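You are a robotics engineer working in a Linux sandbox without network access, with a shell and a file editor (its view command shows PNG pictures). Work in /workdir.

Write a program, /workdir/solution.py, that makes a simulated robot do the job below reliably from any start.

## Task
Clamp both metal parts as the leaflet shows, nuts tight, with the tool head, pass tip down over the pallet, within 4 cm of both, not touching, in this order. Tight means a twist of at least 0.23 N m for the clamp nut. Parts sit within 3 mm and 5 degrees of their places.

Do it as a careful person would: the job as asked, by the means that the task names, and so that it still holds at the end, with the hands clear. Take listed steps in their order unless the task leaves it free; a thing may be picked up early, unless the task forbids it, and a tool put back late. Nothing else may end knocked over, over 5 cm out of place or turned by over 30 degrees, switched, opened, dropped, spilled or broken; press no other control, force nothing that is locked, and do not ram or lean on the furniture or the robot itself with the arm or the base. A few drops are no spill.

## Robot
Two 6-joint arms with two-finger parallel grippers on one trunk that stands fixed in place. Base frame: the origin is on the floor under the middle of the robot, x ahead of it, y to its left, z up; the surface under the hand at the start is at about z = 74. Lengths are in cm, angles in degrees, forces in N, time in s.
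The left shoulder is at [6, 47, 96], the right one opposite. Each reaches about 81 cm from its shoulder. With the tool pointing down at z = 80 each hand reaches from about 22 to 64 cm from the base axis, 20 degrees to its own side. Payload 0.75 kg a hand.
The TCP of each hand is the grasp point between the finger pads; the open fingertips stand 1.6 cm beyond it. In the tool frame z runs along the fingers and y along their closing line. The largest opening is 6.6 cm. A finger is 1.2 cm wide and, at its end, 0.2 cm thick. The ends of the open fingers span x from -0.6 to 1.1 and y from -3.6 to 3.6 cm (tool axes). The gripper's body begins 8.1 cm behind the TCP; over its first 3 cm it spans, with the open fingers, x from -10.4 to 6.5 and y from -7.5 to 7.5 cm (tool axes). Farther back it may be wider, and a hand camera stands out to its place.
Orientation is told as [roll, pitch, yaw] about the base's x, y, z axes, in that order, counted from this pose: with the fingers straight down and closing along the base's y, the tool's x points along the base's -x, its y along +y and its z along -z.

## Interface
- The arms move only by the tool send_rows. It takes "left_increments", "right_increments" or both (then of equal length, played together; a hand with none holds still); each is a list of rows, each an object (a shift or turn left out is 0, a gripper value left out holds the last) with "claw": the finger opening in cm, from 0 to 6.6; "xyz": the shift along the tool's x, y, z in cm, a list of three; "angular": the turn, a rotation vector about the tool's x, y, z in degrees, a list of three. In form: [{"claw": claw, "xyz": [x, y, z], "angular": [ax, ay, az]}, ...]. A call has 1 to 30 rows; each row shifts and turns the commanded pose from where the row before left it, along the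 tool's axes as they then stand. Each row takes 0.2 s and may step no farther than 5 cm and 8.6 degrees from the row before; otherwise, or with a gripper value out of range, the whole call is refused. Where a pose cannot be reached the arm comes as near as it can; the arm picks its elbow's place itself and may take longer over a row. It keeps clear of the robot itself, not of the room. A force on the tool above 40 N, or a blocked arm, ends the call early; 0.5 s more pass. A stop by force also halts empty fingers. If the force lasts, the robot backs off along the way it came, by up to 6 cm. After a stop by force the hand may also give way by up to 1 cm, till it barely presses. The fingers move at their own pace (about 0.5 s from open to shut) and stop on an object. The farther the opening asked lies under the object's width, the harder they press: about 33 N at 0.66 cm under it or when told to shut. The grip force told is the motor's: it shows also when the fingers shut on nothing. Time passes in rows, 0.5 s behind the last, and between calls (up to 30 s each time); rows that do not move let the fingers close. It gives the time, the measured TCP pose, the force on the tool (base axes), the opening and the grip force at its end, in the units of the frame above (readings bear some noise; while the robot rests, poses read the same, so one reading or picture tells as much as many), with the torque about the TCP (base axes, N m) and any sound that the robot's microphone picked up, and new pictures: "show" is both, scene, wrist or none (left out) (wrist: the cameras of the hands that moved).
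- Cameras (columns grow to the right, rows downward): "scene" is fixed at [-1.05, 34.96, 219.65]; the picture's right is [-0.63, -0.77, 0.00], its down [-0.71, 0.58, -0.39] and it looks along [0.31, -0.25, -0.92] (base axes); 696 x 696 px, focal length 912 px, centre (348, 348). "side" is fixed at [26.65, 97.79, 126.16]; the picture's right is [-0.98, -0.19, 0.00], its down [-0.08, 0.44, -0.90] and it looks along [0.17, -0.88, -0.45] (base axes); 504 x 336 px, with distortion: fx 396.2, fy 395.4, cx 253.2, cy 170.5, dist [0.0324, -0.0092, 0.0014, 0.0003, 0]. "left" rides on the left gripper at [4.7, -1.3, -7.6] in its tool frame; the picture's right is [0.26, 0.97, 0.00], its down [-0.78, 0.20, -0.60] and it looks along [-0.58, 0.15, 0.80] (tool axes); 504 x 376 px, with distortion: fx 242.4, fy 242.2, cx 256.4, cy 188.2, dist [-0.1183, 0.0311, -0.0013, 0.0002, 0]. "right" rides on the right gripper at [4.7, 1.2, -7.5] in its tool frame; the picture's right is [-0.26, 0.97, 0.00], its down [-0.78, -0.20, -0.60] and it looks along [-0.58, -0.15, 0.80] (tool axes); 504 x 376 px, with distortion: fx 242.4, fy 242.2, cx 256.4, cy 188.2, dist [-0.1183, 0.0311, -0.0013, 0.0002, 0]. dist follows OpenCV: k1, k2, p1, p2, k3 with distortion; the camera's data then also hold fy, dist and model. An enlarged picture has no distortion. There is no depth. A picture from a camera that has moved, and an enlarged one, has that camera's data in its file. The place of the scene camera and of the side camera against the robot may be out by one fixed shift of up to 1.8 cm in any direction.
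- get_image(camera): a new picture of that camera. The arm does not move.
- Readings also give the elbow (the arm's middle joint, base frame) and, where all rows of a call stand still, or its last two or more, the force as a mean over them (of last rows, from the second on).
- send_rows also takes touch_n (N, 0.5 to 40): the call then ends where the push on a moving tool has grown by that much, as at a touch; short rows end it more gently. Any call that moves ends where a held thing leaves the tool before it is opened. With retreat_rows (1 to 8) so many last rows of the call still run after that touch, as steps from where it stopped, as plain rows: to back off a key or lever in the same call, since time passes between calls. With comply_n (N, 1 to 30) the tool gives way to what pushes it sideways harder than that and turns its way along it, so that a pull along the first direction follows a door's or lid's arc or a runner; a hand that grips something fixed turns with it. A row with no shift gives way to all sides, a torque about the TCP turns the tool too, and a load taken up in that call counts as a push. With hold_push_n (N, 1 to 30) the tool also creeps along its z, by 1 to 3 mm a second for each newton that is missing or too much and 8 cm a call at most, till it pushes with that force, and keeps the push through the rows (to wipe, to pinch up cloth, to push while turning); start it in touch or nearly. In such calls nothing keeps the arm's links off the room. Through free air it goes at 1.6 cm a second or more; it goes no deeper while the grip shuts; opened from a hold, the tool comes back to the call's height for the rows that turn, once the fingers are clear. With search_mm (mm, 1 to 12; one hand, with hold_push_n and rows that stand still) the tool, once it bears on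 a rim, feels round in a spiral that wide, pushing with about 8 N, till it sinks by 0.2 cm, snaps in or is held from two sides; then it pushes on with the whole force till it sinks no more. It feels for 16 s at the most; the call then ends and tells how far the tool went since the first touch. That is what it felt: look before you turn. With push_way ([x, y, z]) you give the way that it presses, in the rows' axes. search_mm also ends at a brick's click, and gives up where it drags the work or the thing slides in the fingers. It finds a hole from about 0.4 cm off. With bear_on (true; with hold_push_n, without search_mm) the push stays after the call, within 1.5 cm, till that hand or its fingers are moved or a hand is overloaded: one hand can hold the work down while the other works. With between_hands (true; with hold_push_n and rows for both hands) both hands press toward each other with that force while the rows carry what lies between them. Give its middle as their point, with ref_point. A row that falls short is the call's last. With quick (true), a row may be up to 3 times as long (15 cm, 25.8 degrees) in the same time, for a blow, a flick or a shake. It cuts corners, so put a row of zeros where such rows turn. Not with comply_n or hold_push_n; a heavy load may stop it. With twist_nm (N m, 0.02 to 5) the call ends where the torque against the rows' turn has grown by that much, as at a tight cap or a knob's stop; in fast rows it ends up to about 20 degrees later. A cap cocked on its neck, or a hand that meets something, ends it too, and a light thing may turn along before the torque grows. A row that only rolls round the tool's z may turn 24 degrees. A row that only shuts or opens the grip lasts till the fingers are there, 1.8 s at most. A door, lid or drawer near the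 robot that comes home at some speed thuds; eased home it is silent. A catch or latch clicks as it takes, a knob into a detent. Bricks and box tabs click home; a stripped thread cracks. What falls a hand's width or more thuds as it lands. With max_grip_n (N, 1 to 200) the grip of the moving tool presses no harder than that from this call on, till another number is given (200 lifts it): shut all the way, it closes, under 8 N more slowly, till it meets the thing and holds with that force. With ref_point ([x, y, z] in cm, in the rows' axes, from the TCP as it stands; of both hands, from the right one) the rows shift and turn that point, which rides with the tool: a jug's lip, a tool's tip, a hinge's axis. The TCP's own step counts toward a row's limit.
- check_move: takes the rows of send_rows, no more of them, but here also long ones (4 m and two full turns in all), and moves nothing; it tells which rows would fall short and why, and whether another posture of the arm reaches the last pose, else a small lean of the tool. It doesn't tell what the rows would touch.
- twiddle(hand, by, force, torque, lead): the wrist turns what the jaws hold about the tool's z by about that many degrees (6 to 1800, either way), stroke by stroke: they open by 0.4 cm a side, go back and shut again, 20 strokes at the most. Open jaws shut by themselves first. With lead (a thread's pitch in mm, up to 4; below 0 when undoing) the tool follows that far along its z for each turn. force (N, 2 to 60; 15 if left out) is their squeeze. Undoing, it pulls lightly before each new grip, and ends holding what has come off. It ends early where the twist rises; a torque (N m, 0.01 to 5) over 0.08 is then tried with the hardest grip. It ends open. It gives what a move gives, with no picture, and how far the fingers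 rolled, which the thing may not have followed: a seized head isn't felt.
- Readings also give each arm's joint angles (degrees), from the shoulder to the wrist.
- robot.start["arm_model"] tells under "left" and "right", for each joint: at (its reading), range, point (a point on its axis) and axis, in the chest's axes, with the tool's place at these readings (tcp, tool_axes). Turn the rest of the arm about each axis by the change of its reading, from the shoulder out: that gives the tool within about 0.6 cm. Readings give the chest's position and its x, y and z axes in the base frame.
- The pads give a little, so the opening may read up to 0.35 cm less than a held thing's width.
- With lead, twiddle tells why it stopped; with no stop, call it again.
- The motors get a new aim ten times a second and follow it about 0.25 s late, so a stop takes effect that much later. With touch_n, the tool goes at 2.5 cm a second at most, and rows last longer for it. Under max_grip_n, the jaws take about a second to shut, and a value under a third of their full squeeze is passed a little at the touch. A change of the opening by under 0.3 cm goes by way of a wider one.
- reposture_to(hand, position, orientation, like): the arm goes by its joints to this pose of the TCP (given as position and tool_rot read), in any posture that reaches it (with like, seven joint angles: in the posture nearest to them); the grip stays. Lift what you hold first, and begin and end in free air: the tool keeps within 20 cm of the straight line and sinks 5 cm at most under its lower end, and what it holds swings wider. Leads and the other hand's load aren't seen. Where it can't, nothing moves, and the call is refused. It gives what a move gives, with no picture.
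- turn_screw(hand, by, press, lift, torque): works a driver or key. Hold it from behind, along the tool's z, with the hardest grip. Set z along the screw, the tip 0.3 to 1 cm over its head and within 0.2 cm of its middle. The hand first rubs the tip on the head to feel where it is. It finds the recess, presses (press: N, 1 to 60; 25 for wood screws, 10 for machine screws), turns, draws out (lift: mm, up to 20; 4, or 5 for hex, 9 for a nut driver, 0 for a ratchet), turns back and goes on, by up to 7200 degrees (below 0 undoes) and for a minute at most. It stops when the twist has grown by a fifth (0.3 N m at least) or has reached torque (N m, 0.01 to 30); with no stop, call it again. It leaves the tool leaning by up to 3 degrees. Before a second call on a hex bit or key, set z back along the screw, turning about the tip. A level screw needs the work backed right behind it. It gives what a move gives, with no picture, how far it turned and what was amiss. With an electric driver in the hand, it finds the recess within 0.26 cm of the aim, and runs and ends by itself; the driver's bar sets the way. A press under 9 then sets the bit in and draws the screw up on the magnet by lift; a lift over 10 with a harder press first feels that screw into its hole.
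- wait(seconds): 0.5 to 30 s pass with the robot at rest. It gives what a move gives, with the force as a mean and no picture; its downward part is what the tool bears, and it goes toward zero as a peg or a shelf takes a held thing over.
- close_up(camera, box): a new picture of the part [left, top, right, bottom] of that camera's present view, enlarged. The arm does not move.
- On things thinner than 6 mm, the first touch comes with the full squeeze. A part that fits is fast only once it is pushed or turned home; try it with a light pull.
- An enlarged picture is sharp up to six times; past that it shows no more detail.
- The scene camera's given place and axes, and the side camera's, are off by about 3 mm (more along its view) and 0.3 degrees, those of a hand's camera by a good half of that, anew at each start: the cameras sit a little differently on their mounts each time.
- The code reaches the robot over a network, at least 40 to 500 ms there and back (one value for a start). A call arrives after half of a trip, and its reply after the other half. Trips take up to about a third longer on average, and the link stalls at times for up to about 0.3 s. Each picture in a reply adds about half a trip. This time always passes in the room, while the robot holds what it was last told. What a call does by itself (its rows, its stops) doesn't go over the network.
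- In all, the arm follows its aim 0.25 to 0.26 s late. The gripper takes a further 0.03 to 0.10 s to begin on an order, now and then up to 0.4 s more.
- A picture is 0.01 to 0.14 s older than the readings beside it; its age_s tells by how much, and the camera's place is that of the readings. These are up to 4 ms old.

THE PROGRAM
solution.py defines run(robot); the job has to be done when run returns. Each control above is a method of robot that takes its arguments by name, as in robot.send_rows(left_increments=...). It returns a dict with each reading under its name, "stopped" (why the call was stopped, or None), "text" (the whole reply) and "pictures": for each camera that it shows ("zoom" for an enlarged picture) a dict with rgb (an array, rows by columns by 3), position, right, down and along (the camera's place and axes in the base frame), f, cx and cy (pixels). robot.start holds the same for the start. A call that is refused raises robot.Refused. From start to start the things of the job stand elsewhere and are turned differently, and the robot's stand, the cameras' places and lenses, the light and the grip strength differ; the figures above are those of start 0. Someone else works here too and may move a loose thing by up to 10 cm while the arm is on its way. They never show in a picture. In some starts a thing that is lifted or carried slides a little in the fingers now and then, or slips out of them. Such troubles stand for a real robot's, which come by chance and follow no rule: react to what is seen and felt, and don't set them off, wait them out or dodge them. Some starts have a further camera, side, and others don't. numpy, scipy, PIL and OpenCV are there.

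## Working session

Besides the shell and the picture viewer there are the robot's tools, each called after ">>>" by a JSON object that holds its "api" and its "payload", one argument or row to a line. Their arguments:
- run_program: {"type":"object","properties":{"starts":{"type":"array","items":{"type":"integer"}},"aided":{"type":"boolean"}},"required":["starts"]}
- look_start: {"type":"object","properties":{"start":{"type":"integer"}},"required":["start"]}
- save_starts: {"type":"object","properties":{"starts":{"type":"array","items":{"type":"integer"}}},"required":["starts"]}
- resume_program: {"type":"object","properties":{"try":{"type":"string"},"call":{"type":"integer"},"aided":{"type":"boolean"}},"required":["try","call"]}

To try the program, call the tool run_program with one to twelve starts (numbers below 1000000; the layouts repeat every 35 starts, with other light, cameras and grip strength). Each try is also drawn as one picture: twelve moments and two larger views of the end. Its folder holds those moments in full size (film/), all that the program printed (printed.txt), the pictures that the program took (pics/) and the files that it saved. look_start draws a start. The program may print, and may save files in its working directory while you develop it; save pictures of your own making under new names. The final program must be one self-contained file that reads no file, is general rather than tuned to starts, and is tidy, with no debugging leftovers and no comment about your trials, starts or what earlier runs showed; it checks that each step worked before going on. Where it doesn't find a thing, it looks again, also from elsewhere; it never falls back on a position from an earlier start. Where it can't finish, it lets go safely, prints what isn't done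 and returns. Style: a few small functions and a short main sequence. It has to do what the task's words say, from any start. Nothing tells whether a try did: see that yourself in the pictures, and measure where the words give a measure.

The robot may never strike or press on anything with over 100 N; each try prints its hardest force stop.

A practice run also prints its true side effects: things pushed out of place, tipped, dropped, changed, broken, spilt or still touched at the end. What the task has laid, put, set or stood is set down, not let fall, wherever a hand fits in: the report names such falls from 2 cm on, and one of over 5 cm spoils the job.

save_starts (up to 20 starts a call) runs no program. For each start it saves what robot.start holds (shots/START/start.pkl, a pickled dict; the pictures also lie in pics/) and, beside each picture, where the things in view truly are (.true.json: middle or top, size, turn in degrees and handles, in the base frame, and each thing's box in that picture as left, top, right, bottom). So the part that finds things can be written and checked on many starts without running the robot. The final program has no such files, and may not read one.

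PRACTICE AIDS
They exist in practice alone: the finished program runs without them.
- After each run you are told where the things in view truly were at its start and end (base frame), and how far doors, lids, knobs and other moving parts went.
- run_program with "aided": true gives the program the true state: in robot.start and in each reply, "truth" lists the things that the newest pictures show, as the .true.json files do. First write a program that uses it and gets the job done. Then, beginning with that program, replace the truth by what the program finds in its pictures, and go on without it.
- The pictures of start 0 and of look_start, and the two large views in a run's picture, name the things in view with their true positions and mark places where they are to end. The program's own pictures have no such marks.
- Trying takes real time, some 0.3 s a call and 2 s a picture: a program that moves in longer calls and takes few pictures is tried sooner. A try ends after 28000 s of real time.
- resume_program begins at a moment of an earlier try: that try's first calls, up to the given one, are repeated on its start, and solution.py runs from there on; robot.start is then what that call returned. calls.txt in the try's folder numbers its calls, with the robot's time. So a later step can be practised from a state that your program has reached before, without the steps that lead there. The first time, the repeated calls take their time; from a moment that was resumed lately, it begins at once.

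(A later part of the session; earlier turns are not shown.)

>>> {"api": "run_program", "payload": {
  "starts": [40,44,100,101,102,103,104,105,106,107,108,109]
}}

```text
start 40: the program ran to its end; ended at 1857 s after 1171 calls; force stops 0; side effects: none; picture: runs/024_start40/film.png
truly, at the start (base frame, cm): pallet middle [43.5, 5.0, 77.8], turned -90.0 degrees; dowel pin middle [42.8, 48.4, 75.3], turned -80.0 degrees; dowel pin middle [54.4, 22.7, 75.3], turned -138.0 degrees; tread insert middle [41.6, 32.3, 76.7], turned 113.0 degrees; hub blank middle [59.8, 50.1, 76.4], turned -102.0 degrees; heel post middle [32.8, 41.3, 76.1], turned 90.0 degrees; heel post middle [49.7, 25.5, 75.1], turned -1.0 degrees; long strap middle [54.3, -11.9, 74.6], turned -100.0 degrees; long strap middle [47.7, -21.5, 75.8], turned 160.0 degrees; short strap middle [30.7, -22.4, 75.7], turned 148.0 degrees; clamp nut middle [35.1, -31.4, 76.1], turned 77.0 degrees; clamp nut middle [59.7, -17.9, 75.3], turned -159.0 degrees; clamp nut middle [34.3, -11.8, 75.3], turned 176.0 degrees; tool head middle [30.9, -31.0, 77.1], turned 11.0 degrees; workpiece board middle [43.5, 37.5, 75.0], turned -90.0 degrees; clamp board middle [43.5, -27.5, 77.3], turned -90.0 degrees
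truly, at the end (base frame, cm): pallet middle [43.6, 5.0, 77.8], turned -90.0 degrees; dowel pin middle [43.6, 13.8, 76.9], turned -123.0 degrees; dowel pin middle [43.6, 7.8, 76.9], turned -169.0 degrees; tread insert middle [43.7, 10.8, 78.9], turned 90.0 degrees; hub blank middle [43.6, -2.9, 78.9], turned 122.0 degrees; heel post middle [43.6, 21.7, 77.1], turned 45.0 degrees; heel post middle [43.6, -11.7, 77.1], turned -169.0 degrees; long strap middle [43.6, -9.5, 79.0], turned 89.0 degrees; long strap middle [43.5, 19.5, 79.0], turned -91.0 degrees; short strap middle [43.7, 2.9, 79.0], turned 91.0 degrees; clamp nut middle [43.6, 18.7, 80.9], turned 107.0 degrees; clamp nut middle [43.6, 2.9, 80.9], turned -126.0 degrees; clamp nut middle [43.7, -8.7, 80.9], turned 103.0 degrees; tool head middle [53.0, -44.8, 76.3], turned -89.0 degrees; workpiece board middle [43.5, 37.5, 75.0], turned -90.0 degrees; clamp board middle [43.8, -27.2, 77.3], turned -90.0 degrees
A clamp nut is down and tight, with 0.41 N m.
A clamp nut is down and tight, with 0.37 N m.
A clamp nut is down and tight, with 0.43 N m.
The tip has passed 1.2 cm over a part.
The tip has passed 1.4 cm over a part.

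start 44: the program ran to its end; ended at 1902 s after 1297 calls; force stops 0; side effects: none; picture: runs/024_start44/film.png
truly, at the start (base frame, cm): pallet middle [42.1, -4.9, 77.8], turned -91.0 degrees; dowel pin middle [26.6, 25.6, 74.6], turned -90.0 degrees; dowel pin middle [30.0, 8.4, 75.3], turned -29.0 degrees; tread insert middle [59.1, 36.4, 76.6], turned 159.0 degrees; hub blank middle [44.9, 39.3, 76.5], turned -104.0 degrees; heel post middle [31.8, -0.6, 75.3], turned 154.0 degrees; heel post middle [72.6, 23.5, 75.3], turned -31.0 degrees; long strap middle [59.0, -34.2, 75.4], turned -50.0 degrees; long strap middle [46.3, -34.3, 75.9], turned 109.0 degrees; short strap middle [50.1, -51.1, 75.0], turned 83.0 degrees; clamp nut middle [55.3, -24.6, 75.3], turned -85.0 degrees; clamp nut middle [35.1, -32.7, 76.1], turned -46.0 degrees; clamp nut middle [34.4, -41.3, 76.1], turned -70.0 degrees; tool head middle [61.9, -10.0, 76.1], turned 7.0 degrees; workpiece board middle [43.5, 27.5, 75.0], turned -90.0 degrees; clamp board middle [44.3, -38.7, 77.3], turned -86.0 degrees
truly, at the end (base frame, cm): pallet middle [42.1, -4.9, 77.8], turned -91.0 degrees; dowel pin middle [42.2, -2.1, 76.9], turned -125.0 degrees; dowel pin middle [42.3, 3.9, 76.9], turned -35.0 degrees; tread insert middle [42.2, 0.9, 78.9], turned 89.0 degrees; hub blank middle [42.0, -12.8, 78.9], turned -122.0 degrees; heel post middle [42.4, 11.8, 77.1], turned 122.0 degrees; heel post middle [41.8, -21.6, 77.1], turned 119.0 degrees; long strap middle [41.9, -19.3, 79.0], turned 87.0 degrees; long strap middle [42.4, 9.6, 79.0], turned -91.0 degrees; short strap middle [42.1, -7.0, 79.0], turned -91.0 degrees; clamp nut middle [41.9, -18.6,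 80.9], turned -101.0 degrees; clamp nut middle [42.4, 8.8, 80.9], turned 136.0 degrees; clamp nut middle [42.1, -7.0, 80.9], turned -61.0 degrees; tool head middle [61.0, -12.4, 76.0], turned 126.0 degrees; clamp board middle [44.1, -38.7, 77.3], turned -86.0 degrees; workpiece board middle [43.5, 27.5, 75.0], turned -90.0 degrees
Trying anew, as the dowel pin is not where it was.
Trying anew, as the dowel pin does not go in.
A clamp nut is down and tight, with 0.34 N m.
A clamp nut is down and tight, with 0.42 N m.
A clamp nut is down and tight, with 0.37 N m.
The tip has passed 1.5 cm over a part.
The tip has passed 1.5 cm over a part.

start 100: the program ran to its end; ended at 1624 s after 1141 calls; force stops 0; side effects: none; picture: runs/024_start100/film.png
truly, at the start (base frame, cm): pallet middle [43.5, 5.0, 77.8], turned -90.0 degrees; dowel pin middle [43.8, 46.2, 76.1], turned 19.0 degrees; dowel pin middle [54.7, 11.0, 75.3], turned 73.0 degrees; tread insert middle [53.6, 32.9, 76.7], turned 131.0 degrees; hub blank middle [32.6, 46.3, 76.7], turned 89.0 degrees; heel post middle [43.7, 37.2, 76.1], turned -5.0 degrees; heel post middle [44.5, 27.2, 76.1], turned -101.0 degrees; long strap middle [30.6, -4.9, 74.6], turned 95.0 degrees; long strap middle [40.2, -20.1, 75.7], turned 12.0 degrees; short strap middle [55.2, -30.3, 75.4], turned -31.0 degrees; clamp nut middle [52.4, -20.8, 76.1], turned -25.0 degrees; clamp nut middle [55.4, -10.4, 75.3], turned 55.0 degrees; clamp nut middle [34.0, -41.2, 75.3], turned -10.0 degrees; tool head middle [54.2, -52.8, 76.3], turned -150.0 degrees; clamp board middle [43.5, -27.5, 77.3], turned -90.0 degrees; leaflet middle [73.2, 4.4, 87.3], turned -89.0 degrees
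truly, at the end (base frame, cm): pallet middle [43.7, 5.0, 77.8], turned -90.0 degrees; dowel pin middle [43.6, 13.8, 76.9], turned -33.0 degrees; dowel pin middle [43.6, 7.8, 76.9], turned 56.0 degrees; tread insert middle [43.7, 10.8, 78.9], turned 90.0 degrees; hub blank middle [43.7, -2.9, 78.9], turned 179.0 degrees; heel post middle [43.5, 21.7, 77.1], turned -78.0 degrees; heel post middle [43.8, -11.6, 77.1], turned 109.0 degrees; long strap middle [43.5, 19.2, 79.0], turned -89.0 degrees; long strap middle [43.8, -9.4, 79.0], turned 91.0 degrees; short strap middle [43.6, 3.0, 79.0], turned -89.0 degrees; clamp nut middle [43.8, -8.7, 80.9], turned -60.0 degrees; clamp nut middle [43.7, 2.9, 80.9], turned 65.0 degrees; clamp nut middle [43.6, 18.8, 80.9], turned 32.0 degrees; tool head middle [54.3, -52.7, 76.3], turned -150.0 degrees; workpiece board middle [43.4, 36.8, 75.0], turned -92.0 degrees; clamp board middle [43.6, -26.9, 77.3], turned -91.0 degrees
A clamp nut is down and tight, with 0.39 N m.
Trying anew, as the hand does not get at a clamp nut.
A clamp nut is down and tight, with 0.36 N m.
A clamp nut is down and tight, with 0.38 N m.
The tip has passed 1.2 cm over a part.
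The tip has passed 1.5 cm over a part.

start 101: the program ran to its end; ended at 1795 s after 1207 calls; force stops 0; side effects: none; picture: runs/024_start101/film.png
truly, at the start (base frame, cm): pallet middle [43.8, -0.4, 77.8], turned -90.0 degrees; dowel pin middle [32.6, -1.6, 75.3], turned 156.0 degrees; dowel pin middle [59.6, 37.9, 74.6], turned 89.0 degrees; tread insert middle [43.2, 45.0, 76.5], turned 136.0 degrees; hub blank middle [54.8, 30.0, 76.7], turned -161.0 degrees; heel post middle [30.0, 30.0, 76.1], turned 138.0 degrees; heel post middle [54.3, 1.1, 75.3], turned -72.0 degrees; long strap middle [48.8, -37.7, 75.4], turned -121.0 degrees; long strap middle [31.5, -20.7, 74.6], turned 176.0 degrees; short strap middle [30.7, -13.7, 74.6], turned 120.0 degrees; clamp nut middle [48.8, -45.4, 75.3], turned -54.0 degrees; clamp nut middle [60.1, -26.9, 75.3], turned 43.0 degrees; clamp nut middle [55.3, -17.8, 75.3], turned 101.0 degrees; tool head middle [31.9, -28.9, 77.6], turned 123.0 degrees; clamp board middle [43.5, -32.5, 77.3], turned -90.0 degrees; workpiece board middle [42.5, 33.2, 75.0], turned -95.0 degrees
truly, at the end (base frame, cm): pallet middle [43.9, -0.4, 77.8], turned -90.0 degrees; dowel pin middle [43.9, 8.5, 76.9], turned 169.0 degrees; dowel pin middle [43.9, 2.4, 76.9], turned -12.0 degrees; tread insert middle [43.9, 5.5, 78.9], turned -90.0 degrees; hub blank middle [43.9, -8.3, 78.9], turned 139.0 degrees; heel post middle [44.0, 16.3, 77.1], turned -42.0 degrees; heel post middle [43.9, -17.0, 77.1], turned 33.0 degrees; long strap middle [44.0, 14.0, 79.0], turned -90.0 degrees; long strap middle [43.9, -14.7, 79.0], turned 90.0 degrees; short strap middle [44.0, -2.4, 79.0], turned 90.0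 degrees; clamp nut middle [44.0, 13.3, 80.9], turned -5.0 degrees; clamp nut middle [43.9, -14.1, 80.9], turned 40.0 degrees; clamp nut middle [43.9, -2.5, 80.9], turned -148.0 degrees; tool head middle [36.8, -34.5, 77.1], turned -74.0 degrees; workpiece board middle [42.5, 33.2, 75.0], turned -95.0 degrees; clamp board middle [43.6, -32.4, 77.3], turned -90.0 degrees
Trying anew, as the heel post is not where it was.
Trying anew, as the heel post slipped out.
Trying anew, as the hand does not get at a clamp nut.
A clamp nut is down and tight, with 0.40 N m.
A clamp nut is down and tight, with 0.36 N m.
A clamp nut is down and tight, with 0.38 N m.
Trying anew, as the tool head is not where it was.
The tip has passed 1.6 cm over a part.
The tip has passed 1.5 cm over a part.

start 102: the program ran to its end; ended at 1774 s after 1120 calls; force stops 0; side effects: none; picture: runs/024_start102/film.png
truly, at the start (base frame, cm): pallet middle [38.5, 0.0, 77.8], turned -90.0 degrees; dowel pin middle [27.4, 15.0, 75.3], turned -66.0 degrees; dowel pin middle [41.9, 21.8, 74.6], turned -3.0 degrees; tread insert middle [40.2, 32.1, 76.7], turned -92.0 degrees; hub blank middle [48.6, 45.9, 76.4], turned -93.0 degrees; heel post middle [41.1, 42.0, 76.1], turned 112.0 degrees; heel post middle [53.5, 10.7, 75.3], turned -8.0 degrees; long strap middle [29.5, -45.9, 75.0], turned 63.0 degrees; long strap middle [29.5, -29.4, 75.8], turned 109.0 degrees; short strap middle [57.4, -26.0, 74.6], turned -163.0 degrees; clamp nut middle [37.1, -49.5, 75.3], turned -47.0 degrees; clamp nut middle [52.3, -17.4, 75.3], turned -34.0 degrees; clamp nut middle [50.6, -11.9, 75.3], turned -164.0 degrees; tool head middle [53.1, -34.0, 76.3], turned 81.0 degrees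; clamp board middle [38.5, -32.5, 77.3], turned -90.0 degrees; workpiece board middle [42.3, 33.5, 75.0], turned -92.0 degrees
truly, at the end (base frame, cm): pallet middle [38.5, 0.0, 77.8], turned -90.0 degrees; dowel pin middle [38.6, 8.8, 76.9], turned -64.0 degrees; dowel pin middle [38.6, 2.8, 76.9], turned 79.0 degrees; tread insert middle [38.6, 5.7, 78.9], turned -90.0 degrees; hub blank middle [38.6, -7.9, 78.9], turned 115.0 degrees; heel post middle [38.6, 16.7, 77.1], turned -146.0 degrees; heel post middle [38.5, -16.7, 77.1], turned -38.0 degrees; long strap middle [38.5, 14.3, 79.0], turned -90.0 degrees; long strap middle [38.5, -14.2, 79.0], turned 90.0 degrees; short strap middle [38.5, -2.2, 79.0], turned -90.0 degrees; clamp nut middle [38.6, 13.7, 80.9], turned -35.0 degrees; clamp nut middle [38.5, -2.1, 80.9], turned -41.0 degrees; clamp nut middle [38.5, -13.7, 80.9], turned 165.0 degrees; tool head middle [53.4, -33.9, 76.3], turned 81.0 degrees; clamp board middle [38.4, -32.4, 77.3], turned -90.0 degrees; workpiece board middle [42.3, 33.5, 75.0], turned -92.0 degrees
A clamp nut is down and tight, with 0.39 N m.
A clamp nut is down and tight, with 0.45 N m.
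A clamp nut is down and tight, with 0.38 N m.
The tip has passed 1.2 cm over a part.
The tip has passed 1.3 cm over a part.

start 103: the program ran to its end; ended at 1765 s after 1175 calls; force stops 0; side effects: none; picture: runs/024_start103/film.png
truly, at the start (base frame, cm): pallet middle [38.5, 10.0, 77.8], turned -90.0 degrees; dowel pin middle [24.9, 18.4, 75.3], turned 67.0 degrees; dowel pin middle [64.8, 41.5, 75.3], turned -174.0 degrees; tread insert middle [41.9, 34.6, 76.7], turned 12.0 degrees; hub blank middle [34.5, 58.3, 75.9], turned -131.0 degrees; heel post middle [31.2, 40.3, 76.1], turned 59.0 degrees; heel post middle [57.4, 40.5, 75.3], turned 5.0 degrees; long strap middle [40.8, -15.0, 75.8], turned 90.0 degrees; long strap middle [51.2, -12.6, 75.4], turned -10.0 degrees; short strap middle [53.3, 11.6, 74.6], turned -127.0 degrees; clamp nut middle [30.3, -16.3, 76.1], turned -69.0 degrees; clamp nut middle [42.8, -37.7, 75.3], turned -144.0 degrees; clamp nut middle [24.4, -3.0, 75.3], turned -173.0 degrees; tool head middle [46.1, -12.4, 76.6], turned 153.0 degrees; workpiece board middle [38.5, 42.5, 75.0], turned -90.0 degrees; clamp board middle [38.9, -21.9, 77.3], turned -92.0 degrees
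truly, at the end (base frame, cm): pallet middle [38.6, 10.0, 77.8], turned -90.0 degrees; dowel pin middle [38.6, 18.8, 76.9], turned 76.0 degrees; dowel pin middle [38.6, 12.8, 76.9], turned 124.0 degrees; tread insert middle [38.7, 15.7, 78.9], turned -90.0 degrees; hub blank middle [38.7, 2.1, 78.9], turned -135.0 degrees; heel post middle [38.6, 26.7, 77.1], turned 16.0 degrees; heel post middle [38.6, -6.7, 77.1], turned 79.0 degrees; long strap middle [38.6, -4.1, 79.0], turned 90.0 degrees; long strap middle [38.6, 24.3, 79.0], turned -90.0 degrees; short strap middle [38.7, 7.9, 79.0], turned 91.0 degrees; clamp nut middle [38.6, 7.9, 80.9], turned 87.0 degrees; clamp nut middle [38.7, -3.7, 80.9], turned -179.0 degrees; clamp nut middle [38.6, 23.7, 80.9], turned 165.0 degrees; tool head middle [45.9, -11.7, 76.6], turned 160.0 degrees; workpiece board middle [38.5, 42.5, 75.0], turned -90.0 degrees; clamp board middle [39.0, -21.9, 77.3], turned -92.0 degrees
Trying anew, as the heel post is not where it was.
Trying anew, as the heel post lies badly in the hand.
Trying anew, as the heel post lies badly in the hand.
A clamp nut is down and tight, with 0.42 N m.
A clamp nut is down and tight, with 0.38 N m.
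Trying anew, as the fingers missed the clamp nut.
Trying anew, as the clamp nut is not where it was.
A clamp nut is down and tight, with 0.45 N m.
The tip has passed 1.5 cm over a part.
The tip has passed 1.3 cm over a part.

start 104: the program ran to its end; ended at 1568 s after 1062 calls; force stops 0; side effects: none; picture: runs/024_start104/film.png
truly, at the start (base frame, cm): pallet middle [42.3, -3.7, 77.8], turned -91.0 degrees; dowel pin middle [68.2, 24.5, 75.3], turned 82.0 degrees; dowel pin middle [29.6, 12.6, 75.3], turned -170.0 degrees; tread insert middle [37.5, 36.3, 76.7], turned 56.0 degrees; hub blank middle [68.8, 34.5, 75.9], turned -77.0 degrees; heel post middle [45.7, 21.6, 76.1], turned -97.0 degrees; heel post middle [52.0, 24.6, 76.1], turned 14.0 degrees; long strap middle [60.1, -38.6, 74.6], turned -95.0 degrees; long strap middle [41.5, -55.2, 74.6], turned -159.0 degrees; short strap middle [57.6, -14.2, 74.6], turned 14.0 degrees; clamp nut middle [53.5, -53.0, 75.3], turned 131.0 degrees; clamp nut middle [57.8, -27.9, 76.1], turned -5.0 degrees; clamp nut middle [33.3, -26.6, 75.3], turned 150.0 degrees; tool head middle [39.3, -34.9, 76.9], turned 96.0 degrees; clamp board middle [43.5, -37.5, 77.3], turned -90.0 degrees; workpiece board middle [43.5, 27.5, 75.0], turned -90.0 degrees
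truly, at the end (base frame, cm): pallet middle [42.3, -3.7, 77.8], turned -91.0 degrees; dowel pin middle [42.4, -0.9, 76.9], turned 19.0 degrees; dowel pin middle [42.6, 5.1, 76.9], turned -155.0 degrees; tread insert middle [42.5, 2.0, 78.9], turned -91.0 degrees; hub blank middle [42.2, -11.6, 78.9], turned -154.0 degrees; heel post middle [42.7, 13.0, 77.1], turned -159.0 degrees; heel post middle [41.9, -20.4, 77.1], turned -169.0 degrees; long strap middle [41.9, -17.9, 79.0], turned 89.0 degrees; long strap middle [42.6, 10.6, 79.0], turned -91.0 degrees; short strap middle [42.2, -5.9, 79.0], turned 89.0 degrees; clamp nut middle [42.0, -17.4, 80.9], turned 90.0 degrees; clamp nut middle [42.3, -5.8, 80.9], turned -10.0 degrees; clamp nut middle [42.6, 10.0, 80.9], turned 144.0 degrees; tool head middle [40.0, -34.7, 76.8], turned 95.0 degrees; clamp board middle [43.7, -37.5, 77.3], turned -90.0 degrees; workpiece board middle [43.5, 27.5, 75.0], turned -90.0 degrees
A clamp nut is down and tight, with 0.41 N m.
A clamp nut is down and tight, with 0.40 N m.
A clamp nut is down and tight, with 0.37 N m.
The tip has passed 1.6 cm over a part.
The tip has passed 1.4 cm over a part.

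start 105: the program ran to its end; ended at 1764 s after 1111 calls; force stops 0; side effects: none; picture: runs/024_start105/film.png
truly, at the start (base frame, cm): pallet middle [43.5, 5.0, 77.8], turned -90.0 degrees; dowel pin middle [42.0, 32.4, 76.1], turned 99.0 degrees; dowel pin middle [28.7, 4.3, 75.3], turned 13.0 degrees; tread insert middle [43.0, 45.6, 76.7], turned -100.0 degrees; hub blank middle [51.5, 35.2, 76.7], turned -95.0 degrees; heel post middle [55.5, 21.9, 75.3], turned 8.0 degrees; heel post middle [66.1, 32.7, 75.3], turned 14.0 degrees; long strap middle [33.6, 6.2, 74.6], turned -80.0 degrees; long strap middle [47.1, -44.3, 74.6], turned 80.0 degrees; short strap middle [31.4, -46.0, 74.6], turned 124.0 degrees; clamp nut middle [30.3, -23.1, 76.1], turned -21.0 degrees; clamp nut middle [50.6, -21.4, 76.1], turned -64.0 degrees; clamp nut middle [35.2, -17.9, 76.1], turned -130.0 degrees; tool head middle [68.9, -34.4, 76.1], turned -148.0 degrees; clamp board middle [43.5, -27.5, 77.3], turned -90.0 degrees; workpiece board middle [43.4, 39.9, 75.0], turned -95.0 degrees
truly, at the end (base frame, cm): pallet middle [43.7, 5.0, 77.8], turned -90.0 degrees; dowel pin middle [43.7, 7.8, 76.9], turned 57.0 degrees; dowel pin middle [43.6, 13.8, 76.9], turned 34.0 degrees; tread insert middle [43.7, 10.7, 78.9], turned 90.0 degrees; hub blank middle [43.7, -2.9, 78.9], turned 71.0 degrees; heel post middle [43.6, 21.7, 77.1], turned -52.0 degrees; heel post middle [43.8, -11.7, 77.1], turned -15.0 degrees; long strap middle [43.5, 19.3, 79.0], turned -90.0 degrees; long strap middle [43.8, -9.3, 79.0], turned 91.0 degrees; short strap middle [43.7, 3.0, 79.0], turned 90.0 degrees; clamp nut middle [43.5, 18.7, 80.9], turned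 -13.0 degrees; clamp nut middle [43.8, -8.7, 80.9], turned 71.0 degrees; clamp nut middle [43.7, 2.9, 80.9], turned 68.0 degrees; tool head middle [70.0, -34.4, 76.0], turned -150.0 degrees; workpiece board middle [43.4, 39.9, 75.0], turned -95.0 degrees; clamp board middle [43.5, -27.5, 77.3], turned -90.0 degrees
Trying anew, as the long strap is not where it was.
A clamp nut is down and tight, with 0.40 N m.
A clamp nut is down and tight, with 0.41 N m.
A clamp nut is down and tight, with 0.42 N m.
The tip has passed 1.5 cm over a part.
The tip has passed 1.4 cm over a part.

start 106: the program ran to its end; ended at 580 s after 442 calls; force stops 0; side effects: none; picture: runs/024_start106/film.png
truly, at the start (base frame, cm): pallet middle [35.0, -0.5, 77.8], turned -91.0 degrees; dowel pin middle [50.0, 38.1, 76.1], turned 54.0 degrees; dowel pin middle [61.3, 21.0, 75.3], turned -94.0 degrees; tread insert middle [49.1, 10.6, 75.9], turned 69.0 degrees; hub blank middle [68.7, 34.4, 75.9], turned -54.0 degrees; heel post middle [50.0, 20.7, 75.3], turned 110.0 degrees; heel post middle [46.5, 45.8, 75.3], turned 105.0 degrees; long strap middle [36.6, -44.1, 74.6], turned -177.0 degrees; long strap middle [57.5, -16.2, 74.6], turned -124.0 degrees; short strap middle [51.0, -1.0, 74.6], turned -104.0 degrees; clamp nut middle [51.7, -25.2, 76.1], turned 86.0 degrees; clamp nut middle [44.8, -45.9, 75.3], turned 99.0 degrees; clamp nut middle [30.5, -23.5, 76.1], turned -168.0 degrees; tool head middle [39.5, -24.9, 77.1], turned -118.0 degrees; clamp board middle [43.5, -32.5, 77.3], turned -90.0 degrees; workpiece board middle [43.5, 32.5, 75.0], turned -90.0 degrees
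truly, at the end (base frame, cm): pallet middle [35.0, -0.5, 77.8], turned -91.0 degrees; dowel pin middle [35.2, 8.3, 76.9], turned 25.0 degrees; dowel pin middle [35.1, 2.3, 76.9], turned -124.0 degrees; tread insert middle [35.2, 5.2, 78.9], turned -91.0 degrees; hub blank middle [34.9, -8.4, 78.9], turned -116.0 degrees; heel post middle [35.4, 16.2, 77.1], turned -129.0 degrees; heel post middle [34.7, -17.2, 77.1], turned 133.0 degrees; long strap middle [36.6, -44.1, 74.6], turned -177.0 degrees; long strap middle [51.7, -37.9, 75.4], turned -89.0 degrees; short strap middle [51.0, -1.0, 74.6], turned -104.0 degrees; clamp nut middle [51.7, -25.2, 76.1], turned 86.0 degrees; clamp nut middle [44.8, -45.9, 75.3], turned 99.0 degrees; clamp nut middle [30.5, -23.5, 76.1], turned -168.0 degrees; tool head middle [38.8, -26.2, 77.1], turned -118.0 degrees; workpiece board middle [43.5, 32.5, 75.0], turned -90.0 degrees; clamp board middle [43.5, -32.5, 77.3], turned -90.0 degrees
Trying anew, as the long strap lies badly in the hand.
Stopped: the long strap could not be brought to its place. Not done: fitting a long strap, fitting a short strap, fitting a long strap, fitting a clamp nut, fitting a clamp nut, fitting a clamp nut, passing the tool head over the parts, putting the tool head back.

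start 107: the program ran to its end; ended at 1900 s after 1210 calls; force stops 0; side effects: none; picture: runs/024_start107/film.png
truly, at the start (base frame, cm): pallet middle [34.0, 9.5, 77.8], turned 91.0 degrees; dowel pin middle [42.0, 41.3, 76.1], turned -121.0 degrees; dowel pin middle [54.8, 25.5, 75.3], turned -115.0 degrees; tread insert middle [56.5, 55.0, 76.3], turned 87.0 degrees; hub blank middle [40.9, 60.4, 75.9], turned 39.0 degrees; heel post middle [47.3, 44.1, 76.1], turned 159.0 degrees; heel post middle [31.0, 39.4, 76.1], turned -9.0 degrees; long strap middle [59.6, -19.8, 74.6], turned -20.0 degrees; long strap middle [28.7, -34.6, 75.1], turned 112.0 degrees; short strap middle [47.2, -4.0, 74.6], turned -34.0 degrees; clamp nut middle [38.8, -25.5, 76.1], turned 12.0 degrees; clamp nut middle [43.3, -18.3, 76.1], turned -87.0 degrees; clamp nut middle [35.4, -36.2, 75.3], turned -68.0 degrees; tool head middle [36.6, -42.5, 76.1], turned 131.0 degrees; clamp board middle [38.5, -22.5, 77.3], turned -90.0 degrees; workpiece board middle [38.5, 42.5, 75.0], turned -90.0 degrees
truly, at the end (base frame, cm): pallet middle [34.0, 9.5, 77.8], turned 91.0 degrees; dowel pin middle [34.1, 0.7, 76.9], turned -169.0 degrees; dowel pin middle [34.1, 6.8, 76.9], turned -84.0 degrees; tread insert middle [34.0, 3.8, 78.9], turned -90.0 degrees; hub blank middle [33.9, 17.5, 78.9], turned -20.0 degrees; heel post middle [34.2, -7.2, 77.1], turned -62.0 degrees; heel post middle [33.9, 26.2, 77.1], turned -139.0 degrees; long strap middle [33.9, 23.9, 79.0], turned -90.0 degrees; long strap middle [34.1, -4.8, 79.0], turned 91.0 degrees; short strap middle [34.0, 11.8, 79.0], turned -89.0 degrees; clamp nut middle [34.2, -4.2, 80.9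], turned -2.0 degrees; clamp nut middle [34.0, 11.6, 80.9], turned 66.0 degrees; clamp nut middle [33.9, 23.2, 80.9], turned -99.0 degrees; tool head middle [36.4, -42.1, 76.0], turned 130.0 degrees; workpiece board middle [38.5, 42.5, 75.0], turned -90.0 degrees; clamp board middle [38.5, -22.5, 77.3], turned -90.0 degrees
Trying anew, as the heel post has slid too far in the hand.
Trying anew, as the heel post lies badly in the hand.
Trying anew, as the heel post lies badly in the hand.
Trying anew, as the heel post slipped out.
A clamp nut is down and tight, with 0.36 N m.
Trying anew, as the load slipped out.
A clamp nut is down and tight, with 0.39 N m.
A clamp nut is down and tight, with 0.37 N m.
The tip has passed 1.5 cm over a part.
The tip has passed 1.0 cm over a part.

start 108: the program ran to its end; ended at 1778 s after 1038 calls; force stops 0; side effects: none; picture: runs/024_start108/film.png
truly, at the start (base frame, cm): pallet middle [42.5, -11.0, 77.8], turned -90.0 degrees; dowel pin middle [57.5, 13.5, 76.1], turned 147.0 degrees; dowel pin middle [28.3, -6.1, 75.3], turned -132.0 degrees; tread insert middle [41.0, 20.1, 76.7], turned -89.0 degrees; hub blank middle [58.9, 22.8, 76.6], turned -12.0 degrees; heel post middle [63.4, 39.4, 75.3], turned -130.0 degrees; heel post middle [42.0, 35.5, 75.3], turned 5.0 degrees; long strap middle [34.3, -47.7, 75.4], turned 105.0 degrees; long strap middle [48.6, -37.0, 75.4], turned 160.0 degrees; short strap middle [28.7, -14.8, 74.6], turned -119.0 degrees; clamp nut middle [37.4, -35.1, 76.1], turned 111.0 degrees; clamp nut middle [61.5, -39.3, 75.3], turned 4.0 degrees; clamp nut middle [48.9, -48.6, 76.1], turned 94.0 degrees; tool head middle [58.9, -27.4, 76.3], turned -146.0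 degrees; workpiece board middle [43.0, 21.7, 75.0], turned -89.0 degrees; clamp board middle [41.5, -44.1, 77.3], turned -96.0 degrees
truly, at the end (base frame, cm): pallet middle [42.6, -11.0, 77.8], turned -90.0 degrees; dowel pin middle [42.6, -8.2, 76.9], turned 101.0 degrees; dowel pin middle [42.6, -2.2, 76.9], turned -146.0 degrees; tread insert middle [42.7, -5.1, 78.9], turned -90.0 degrees; hub blank middle [42.5, -18.9, 78.9], turned -87.0 degrees; heel post middle [42.4, -27.7, 77.1], turned -152.0 degrees; heel post middle [42.7, 5.7, 77.1], turned 103.0 degrees; long strap middle [42.4, -25.4, 79.0], turned 90.0 degrees; long strap middle [42.7, 3.3, 79.0], turned -90.0 degrees; short strap middle [42.5, -13.2, 79.0], turned -90.0 degrees; clamp nut middle [42.6, 2.7, 80.9], turned -34.0 degrees; clamp nut middle [42.5, -24.7, 80.9], turned -15.0 degrees; clamp nut middle [42.5, -13.1, 80.9], turned 69.0 degrees; tool head middle [59.2, -27.5, 76.3], turned -146.0 degrees; clamp board middle [41.7, -43.9, 77.3], turned -96.0 degrees; workpiece board middle [43.0, 21.7, 75.0], turned -89.0 degrees
A clamp nut is down and tight, with 0.36 N m.
A clamp nut is down and tight, with 0.42 N m.
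A clamp nut is down and tight, with 0.48 N m.
The tip has passed 1.4 cm over a part.
The tip has passed 1.5 cm over a part.

start 109: the program ran to its end; ended at 1913 s after 1081 calls; force stops 0; side effects: none; picture: runs/024_start109/film.png
truly, at the start (base frame, cm): pallet middle [44.1, 3.9, 77.8], turned -88.0 degrees; dowel pin middle [28.6, 42.7, 76.1], turned 166.0 degrees; dowel pin middle [34.1, 24.1, 75.3], turned 31.0 degrees; tread insert middle [39.8, 46.8, 76.7], turned -106.0 degrees; hub blank middle [70.5, 39.3, 75.9], turned -172.0 degrees; heel post middle [57.5, 16.6, 75.3], turned -68.0 degrees; heel post middle [35.3, 31.7, 76.1], turned 34.0 degrees; long strap middle [62.0, -25.2, 74.6], turned -162.0 degrees; long strap middle [29.7, -6.0, 74.6], turned 144.0 degrees; short strap middle [50.4, -38.3, 75.4], turned 119.0 degrees; clamp nut middle [43.4, -35.8, 76.1], turned 8.0 degrees; clamp nut middle [57.5, -36.9, 76.1], turned -17.0 degrees; clamp nut middle [60.8, -16.2, 75.3], turned 99.0 degrees; tool head middle [55.7, 3.9, 76.1], turned 171.0 degrees; clamp board middle [42.4, -31.0, 77.3], turned -86.0 degrees; workpiece board middle [41.9, 36.9, 75.0], turned -92.0 degrees
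truly, at the end (base frame, cm): pallet middle [44.2, 3.9, 77.8], turned -87.0 degrees; dowel pin middle [44.1, 6.7, 76.9], turned 127.0 degrees; dowel pin middle [43.8, 12.7, 76.9], turned 37.0 degrees; tread insert middle [43.9, 9.7, 78.9], turned 93.0 degrees; hub blank middle [44.6, -4.0, 78.9], turned 112.0 degrees; heel post middle [43.4, 20.6, 77.1], turned -124.0 degrees; heel post middle [45.0, -12.8, 77.1], turned -68.0 degrees; long strap middle [44.8, -10.3, 79.0], turned 93.0 degrees; long strap middle [43.4, 18.0, 79.0], turned -87.0 degrees; short strap middle [44.4, 2.0, 79.0], turned 93.0 degrees; clamp nut middle [43.5, 17.6, 80.9], turned 32.0 degrees; clamp nut middle [44.9, -9.7, 80.9], turned -21.0 degrees; clamp nut middle [44.3, 1.8, 80.9], turned 90.0 degrees; tool head middle [55.8, 3.7, 76.0], turned 169.0 degrees; workpiece board middle [41.9, 36.9, 75.0], turned -92.0 degrees; clamp board middle [42.5, -31.0, 77.3], turned -86.0 degrees
Trying anew, as the hub blank is not where it was.
Trying anew, as the heel post slipped out.
A clamp nut is down and tight, with 0.35 N m.
A clamp nut is down and tight, with 0.32 N m.
A clamp nut is down and tight, with 0.42 N m.
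The tip has passed 1.5 cm over a part.
The tip has passed 1.3 cm over a part.
```

View /workdir/runs/024_start106/film.png

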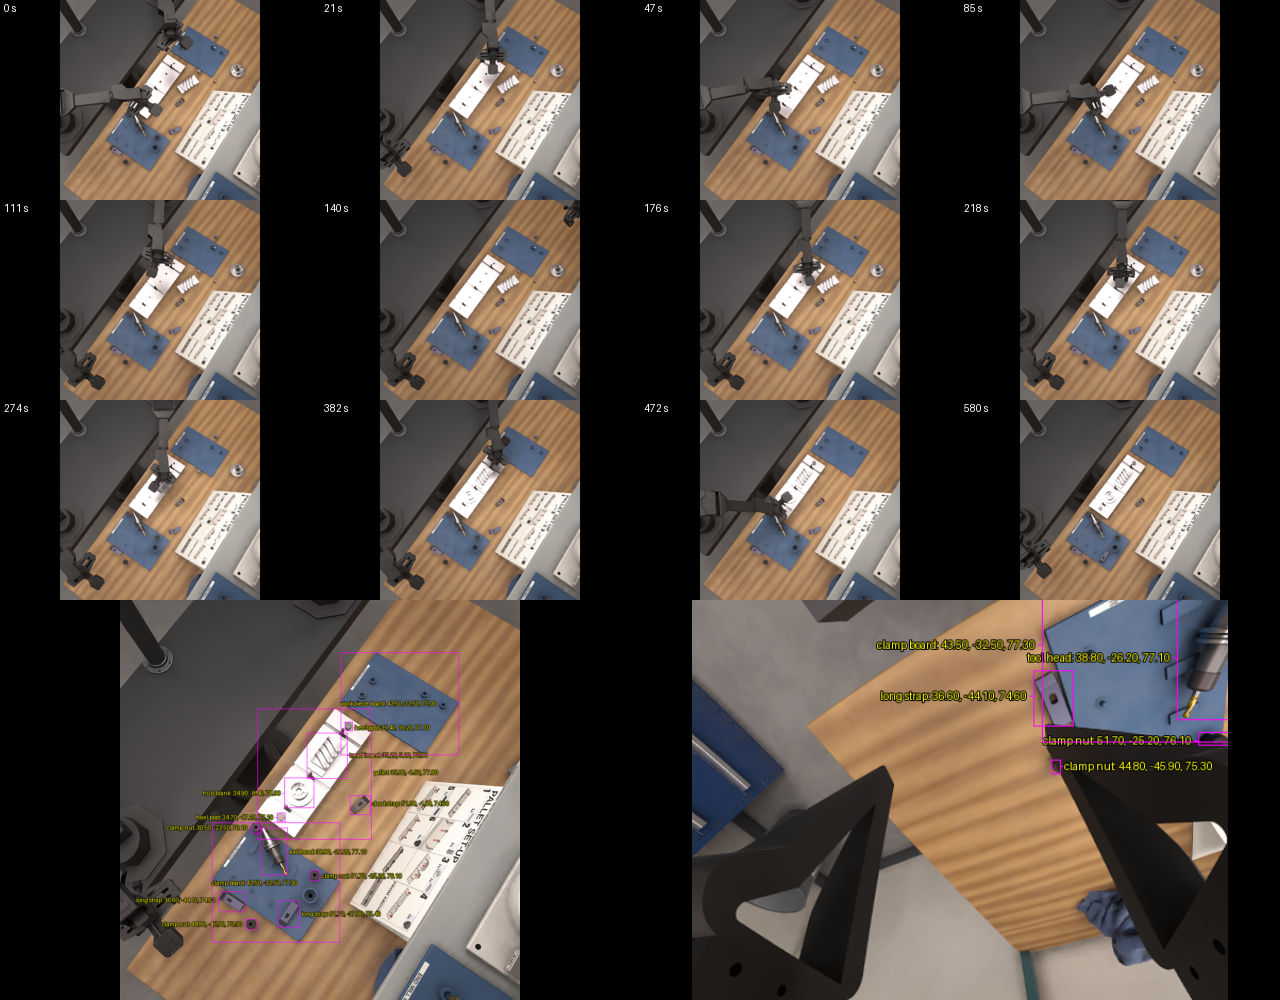

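```bash
cd /workdir; cmp solution.py /tmp/solution_024.py && echo same; cat runs/024_start106/printed.txt; tail -40 runs/024_start106/calls.txt | cut -c1-200; ls runs/024_start106 runs/024_start106/film; ls runs/024_start106/pics | tail -20
```

```text
same
Trying anew, as the long strap lies badly in the hand.
Stopped: the long strap could not be brought to its place. Not done: fitting a long strap, fitting a short strap, fitting a long strap, fitting a clamp nut, fitting a clamp nut, fitting a clamp nut, passing the tool head over the parts, putting the tool head back.
403 508.8 s send_rows
404 508.9 s close_up
405 512.8 s send_rows
406 512.9 s close_up
407 516.8 s send_rows
408 516.8 s close_up
409 520.8 s send_rows
410 520.9 s close_up
411 524.8 s send_rows
412 524.9 s close_up
413 529.1 s send_rows
414 529.1 s close_up
415 533.1 s send_rows
416 533.2 s close_up
417 537.4 s send_rows
418 537.4 s close_up
419 540.8 s send_rows
420 540.8 s close_up
421 542.5 s send_rows
422 543.5 s send_rows
423 544.6 s send_rows
424 545.6 s send_rows
425 546.6 s send_rows
426 548.0 s send_rows
427 549.9 s send_rows
428 550.0 s close_up
429 556.1 s send_rows
430 556.1 s close_up
431 557.9 s send_rows
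432 558.0 s close_up
433 559.2 s send_rows
434 560.1 s send_rows
435 561.1 s send_rows
436 562.1 s send_rows
437 564.3 s send_rows
438 566.1 s send_rows
439 566.1 s close_up
440 575.2 s send_rows
441 575.3 s close_up
442 580.0 s send_rows
runs/024_start106:
calls.txt
film
film.png
pics
printed.txt
solution.py

runs/024_start106/film:
00_0s.png
01_21s.png
02_47s.png
03_85s.png
04_111s.png
05_140s.png
06_176s.png
07_218s.png
08_274s.png
09_382s.png
10_472s.png
11_580s.png
457_zoom.json
457_zoom.png
460_zoom.json
460_zoom.png
462_zoom.json
462_zoom.png
464_zoom.json
464_zoom.png
466_zoom.json
466_zoom.png
474_zoom.json
474_zoom.png
476_zoom.json
476_zoom.png
479_zoom.json
479_zoom.png
486_zoom.json
486_zoom.png
488_zoom.json
488_zoom.png
```

```bash
cd /workdir; n=$(grep -n "^def deliver" solution.py | cut -d: -f1); sed -n "$((n-130)),$((n+75))p" solution.py
```

```text
    relief = bench.relief(thing)
    for handle in RAKES[thing.kind] if is_raked(thing) else [TOOL_ENDS if thing.kind is TOOL else thing.kind]:
        move = cheapest(bench, handle, *taking_costs(bench, Thing(handle, thing.place), relief))
        ahead = unit((thing.middle - apply(move.tool, PINCH)) * (1, 1, 0))
        if is_raked(thing):
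            strokes = [np.r_[way * ahead, 0, 0, yaw] for way in (3.5, 5, 6.5) for yaw in range(-60, 61, 30)]
        else:
            strokes = [np.r_[apply(turn(z=yaw), 3.5 * ahead), 0, 0, 0] for yaw in range(0, 360, 45)]
        for stroke in strokes if np.isfinite(move.cost) else ():
            motions = np.array([np.linalg.matrix_power(about(thing.middle, stroke / 8), k) for k in range(1, 9)])
            swept = apply(motions @ thing.place, thing.kind.points)
            if min(relief.over(swept, relief.sure).min(), relief.over(swept[3:], relief.height).min()) > -0.3:
                costs = tool_costs(move.arm, handle, motions[3::4] @ move.tool, np.full(2, move.width), relief)
                yield replace(move, cost=max(move.cost, *costs), motions=motions)


def plan_tug(bench, thing):
    """The thing, or a neighbour, with the tug after which the thing is much easier to take; None if there is none."""
    def hardness():
        return min(taking_costs(bench, thing, bench.relief(thing))[0].min(), 60)

    least, best = hardness() - 5, None
    for moved in bench.loose() if least > 7 else ():
        place = moved.place
        near = length(moved.middle - thing.middle) < moved.kind.radius + thing.kind.radius + 2
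        if near and (moved is not thing or is_raked(thing) or thing.kind is TOOL):
            for move in list(tugs(bench, moved)):
                moved.place = move.motions[-1] @ place
                cost, moved.place = hardness() + move.cost / 2, place
                if cost < least:
                    least, best = cost, (moved, move)
    return best


def tug(bench, thing, move):
    """Draw the thing along, with the fingers set down by it, and find it anew."""
    arm, opening = move.arm, move.arm.width
    if not is_raked(thing):
        arm.grip(0)
    arm.follow(arm.misreading.reading(move.motions @ arm.tool))
    arm.grip(opening)
    rise(arm, 4)
    seek_anew(bench, thing, apply(move.motions[-1], thing.middle))


def remoteness(bench):
    """How far the farthest of the studs and parts is from the nearer shoulder."""
    points = apply(bench.pallet, stack([*STUDS, INSERT_MIDDLE, HUB_PIN], 0, 0))
    return np.max(np.min([length((points - arm.shoulder)[:, :2]) for arm in bench.arms], 0) + (0, 0, 0, 1, 0))


def draw_end_in(bench, stud):
    """Pinch a stud, one finger behind it, and draw it nearer with waist and wrist, whose friction is small."""
    way = 3.6 * axis(bench.pallet, 1) * -np.sign(bench.pallet[0, 1])
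    arm, tool = upright_pose(bench, apply(bench.pallet, (stud, 0, STUD_TOP - 2.4)), 7.5)
    grasp = inverse(bench.pallet) @ tool @ about(PADS, stack(0, 0, 0, 0, 0, heading(way @ tool[:3, :3]) % 180 - 90))
    take_turn(bench, arm)
    travel(arm, backed_off(bench.pallet @ grasp, 5), bench.relief(), claw=3.5)
    watch_pallet(bench, arm)
    settle(arm, bench.pallet @ grasp, PADS)
    arm.grip(0)
    goal = apply(arm.tool, PADS) + way
    for _ in range(20):
        point = apply(arm.tool, PADS)
        if arm.width < 0.3 or dot(goal - point, unit(way)) < 0.3:
            break
        if arm.nudge(pose(0.6 * unit(goal - point)) @ arm.tool, point, (1.5, 0, 0, 0, 2, 2)):
            break
    arm.relax()
    arm.grip(3.5)
    rise(arm, 5)
    go_and_view(bench, arm, apply(bench.pallet, (stud / 3, 0, DECK)), 30)
    sight_pallet(bench, arm, moved=True)


def draw_pallet_in(bench):
    """Walk a pallet that stands at the end of the arms' reach a little nearer, one end at a time."""
    for stud in STUDS[::2]:
        try:
            if remoteness(bench) > 65:
                draw_end_in(bench, stud)
        except Failed as trouble:
            retry(trouble)


# ---------------------------------------------------------------- the job

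def lacking(bench, kind):
    return sum(thing.kind is kind and thing.likeness >= LIKELY for thing in bench.things) < STOCK[kind]


def seek_anew(bench, thing, point):
    """Strike off a thing that has gone, and look for it round a point."""
    kind = thing.kind
    bench.things = [other for other in bench.things if other is not thing]
    if thing.source is not None:
        bench.fallen.add(kind)
    for x, y, twist in ((0, 0, None), (0, 11, None), (0, -11, None), (10, 0, 60), (-10, 0, -60)):
        if lacking(bench, kind):
            scan_about(bench, point + (x, y, 0), twist)
    for x in sorted((-14, -5, 5, 14), key=lambda x: length(apply(bench.pallet, (x, 0, 0)) - point)):
        if lacking(bench, kind) and length((apply(bench.pallet, (x, 0, 0)) - point)[:2]) < 25:
            scan_deck(bench, kind, x)


def choose(bench, kind, goal):
    """The thing of this kind that lies in the way at the goal or is easiest to bring there, with its first move."""
    for offset, twist in ((0, None), (7, -50), (-5, 70)):
        if not bench.loose(kind):
            survey(bench, offset, twist)
    wanted = STOCK[kind] - sum(thing.kind is kind and thing.fitted for thing in bench.things)
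    things = sorted(bench.loose(kind), key=lambda thing: -thing.likeness)[:wanted]
    if not things:
        raise Failed(f'no {kind.name} is to be found')
    there = apply(goal.places[0], kind.middle)
    things = [thing for thing in things if length(thing.middle - there) < kind.radius + 3] or things
    return min(((thing, plan_move(bench, thing, goal)) for thing in things), key=lambda choice: choice[1].cost)


def recover(bench, arm, thing, *liked):
    """Put the thing down if it is still held, or else find it anew."""
    if holds(arm, thing):
        try:
            return set_aside(bench, arm, thing, *liked)
        except Failed:
            if holds(arm, thing):
                raise
    seek_anew(bench, thing, spot(arm.tool) if thing.place is None else thing.middle)


def deliver(bench, kind, goal, finish):
    """Bring a thing of this kind to the goal, by stopovers where one grasp won't do, and finish with it there."""
    for _ in range(16):
        thing, move = choose(bench, kind, goal)
        thing, move = plan_tug(bench, thing) or (thing, move)
        try:
            if not np.isfinite(move.cost):
                raise Failed(f'no hand gets at the {kind.name}')
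            if not reach_for(bench, thing, move):
                continue
            if move.motions is not None:
                tug(bench, thing, move)
                continue
            pick(bench, thing, move)
            if move.stopover is not None:
                put_down(bench, move.arm, thing, move.stopover)
            elif finish(bench, move.arm, thing):
                return move.arm, thing
        except Failed as trouble:
            retry(trouble)
            if thing.fitted:
                return move.arm, thing
            bench.misses.append(move.tool)
            recover(bench, move.arm, thing)
    raise Failed(f'the {kind.name} could not be brought to its place')


def fill(bench, seat):
    if seat.kind is INSERT:
        draw_pallet_in(bench)
    _, thing = deliver(bench, seat.kind, seat_goal(bench, seat), functools.partial(fit_in, seat=seat))
    if seat.kind is NUT:
        tighten(bench, thing)


def may_roll_off(bench, place):
    """Whether the tool head, lying in this pose, has only a short way to roll to the table's edge."""
    across = unit(np.cross(axis(place, 2), UP))
    return not on_grid(bench.table, apply(place, TOOL.middle) + np.outer((-8, 8), across)).all()


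def secure_tool(bench):
    """Give a tool head that a nudge could roll off the table a safer home, before the parts beside it are taken."""
    for tool in [tool for tool in bench.loose(TOOL) if may_roll_off(bench, tool.place)]:
        relief = bench.relief(tool)
        places = [place for place in stopovers(bench, TOOL, relief, TOOL.rests, (42, tool.middle[1]), 14)
                  if not may_roll_off(bench, place)]
        costs = (costs_at(bench, TOOL, places, relief) + taking_costs(bench, tool, relief)[0]).min(1)
        if costs.min(initial=np.inf) < 12:
            home = bench.homes[TOOL] = places[costs.argmin()]
            deliver(bench, TOOL, Goal([home]), functools.partial(put_down, place=home))


def pass_tool(bench):
    recover(bench, *deliver(bench, TOOL, pass_goal(bench), pass_over), bench.homes[TOOL])


def return_tool(bench):
    """Bring the tool head back to where it lay, unless it is there or that takes awkward moves."""
    goal = Goal([bench.homes[TOOL]])
    tool, move = choose(bench, TOOL, goal)
    if distance(tool.place, goal.places[0]) > 3 or angle(axis(tool.place, 2), axis(goal.places[0], 2)) > 18:
        if move.cost > 35:
            raise Failed('no hand gets back to where the tool head lay')
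        deliver(bench, TOOL, goal, functools.partial(put_down, place=goal.places[0]))


def take_stock(bench):
    learn_bench(bench)
    survey(bench, hasty=True)
    if any(lacking(bench, kind) for kind in STOCK):
        survey(bench, 7, -50)


def withdraw(bench):
    """Set down what a hand still holds, and take both hands away."""
```

```bash
cd /workdir; grep -n "^def \|^class " solution.py | sed -n 95,220p; sed -n 2515,2559p solution.py
```

```text
1503:def cheapest(bench, kind, costs, tools, targets=None):
1510:def costs_at(bench, kind, poses, relief, most_lean=63):
1516:def plan_move(bench, thing, goal):
1539:def seat_goal(bench, seat):
1543:def pass_goal(bench, places=PASS):
1553:def colour_cast(views):
1563:def colours(view):
1575:def chart_ground(views):
1585:def learn_ground(bench, views):
1594:def fit_in_turn(shape, place, views):
1605:def find_boards(views):
1619:def find_leaflet(views):
1627:def unexplained(bench, view):
1635:def silhouette(view, shape, place):
1644:def guesses(bench, view, signs, point):
1659:def likeness(view, signs, kind, found):
1672:def identify(bench, view, point):
1688:def find_tool(bench, view):
1710:def blobs(bench, view):
1723:def overlap(one, other):
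1729:def admit(bench, thing):
1737:def forget_gone(bench, view):
1747:def look_closely(bench, arm, centre, radius):
1761:def go_and_view(bench, arm, point, reach, twist=None):
1770:def arm_for(bench, point):
1775:def scan(bench, arm, point, reach=32, twist=None, hasty=False):
1793:def scan_about(bench, point, twist=None):
1797:def scan_deck(bench, kind, x):
1815:def overview(bench, arm):
1831:def learn_bench(bench):
1844:def survey(bench, offset=0.0, twist=None, hasty=False):
1859:def look_at(bench, arm, thing, margin):
1864:def fit_thing(kind, place, view, off, tilt):
1871:def shows_crease(view, place):
1880:def tell_face(view, strap):
1888:def recognise(bench, arm, thing):
1908:def holds(arm, thing):
1912:def sight_held(bench, arm, thing):
1934:def squared(kind, grip):
1946:def opening_for(relief, tool, width):
1953:def moved_along(tool, motion):
1959:def reach_for(bench, thing, move):
1979:def pick(bench, thing, move):
1994:def holding_costs(arm, thing, goal, relief):
2002:def carry_over(bench, arm, thing, goal, height):
2015:def hover(bench, arm, thing, place, gap):
2024:def lower(arm, thing, place, entry, floor, offsets=()):
2048:def let_go(bench, arm, thing, place):
2057:def put_down(bench, arm, thing, place):
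2073:def set_aside(bench, arm, thing, *liked):
2092:def unload(bench, arm, thing):
2107:def line_up(bench, arm, thing, place, gap):
2113:def sight_seated(bench, arm, thing, seat):
2122:def sight_leaning(bench, arm, thing, seat):
2136:def is_seated(bench, arm, thing, seat):
2155:def fit_in(bench, arm, thing, seat):
2177:def centre_strap(bench, arm, strap, seat, tool):
2204:def upright_pose(bench, point, least_lean=0):
2216:def take_nut(arm, tool, twist):
2230:def turn_nut(arm, twist, step, **options):
2238:def run_down(arm, tool):
2262:def sight_nut(bench, arm, nut):
2273:def tighten(bench, nut):
2300:def pass_over(bench, arm, tool):
2325:def is_raked(thing):
2330:def tugs(bench, thing):
2348:def plan_tug(bench, thing):
2366:def tug(bench, thing, move):
2377:def remoteness(bench):
2383:def draw_end_in(bench, stud):
2407:def draw_pallet_in(bench):
2419:def lacking(bench, kind):
2423:def seek_anew(bench, thing, point):
2437:def choose(bench, kind, goal):
2451:def recover(bench, arm, thing, *liked):
2462:def deliver(bench, kind, goal, finish):
2489:def fill(bench, seat):
2497:def may_roll_off(bench, place):
2503:def secure_tool(bench):
2515:def pass_tool(bench):
2519:def return_tool(bench):
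2529:def take_stock(bench):
2536:def withdraw(bench):
2548:def run(robot):
def pass_tool(bench):
    recover(bench, *deliver(bench, TOOL, pass_goal(bench), pass_over), bench.homes[TOOL])


def return_tool(bench):
    """Bring the tool head back to where it lay, unless it is there or that takes awkward moves."""
    goal = Goal([bench.homes[TOOL]])
    tool, move = choose(bench, TOOL, goal)
    if distance(tool.place, goal.places[0]) > 3 or angle(axis(tool.place, 2), axis(goal.places[0], 2)) > 18:
        if move.cost > 35:
            raise Failed('no hand gets back to where the tool head lay')
        deliver(bench, TOOL, goal, functools.partial(put_down, place=goal.places[0]))


def take_stock(bench):
    learn_bench(bench)
    survey(bench, hasty=True)
    if any(lacking(bench, kind) for kind in STOCK):
        survey(bench, 7, -50)


def withdraw(bench):
    """Set down what a hand still holds, and take both hands away."""
    for arm in sorted(bench.arms, key=lambda arm: arm.tool[1, 3] * arm.sign):
        try:
            for thing in bench.things:
                if holds(arm, thing):
                    unload(bench, arm, thing)
            park(bench, arm)
        except (Failed, arm.robot.Refused) as trouble:
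            print(f'The {arm.side} hand is not withdrawn: {trouble}.')


def run(robot):
    bench = Bench([Arm(robot, 'left'), Arm(robot, 'right')])
    steps = [('finding the things', take_stock), ('securing the tool head', secure_tool),
             *((f'fitting a {seat.kind.name}', functools.partial(fill, seat=seat)) for seat in seats()),
             ('passing the tool head over the parts', pass_tool), ('putting the tool head back', return_tool)]
    for done, (_, step) in enumerate(steps):
        try:
            step(bench)
        except (Failed, robot.Refused) as trouble:
            print(f'Stopped: {trouble}. Not done: {", ".join(name for name, _ in steps[done:])}.')
            break
    withdraw(bench)
```

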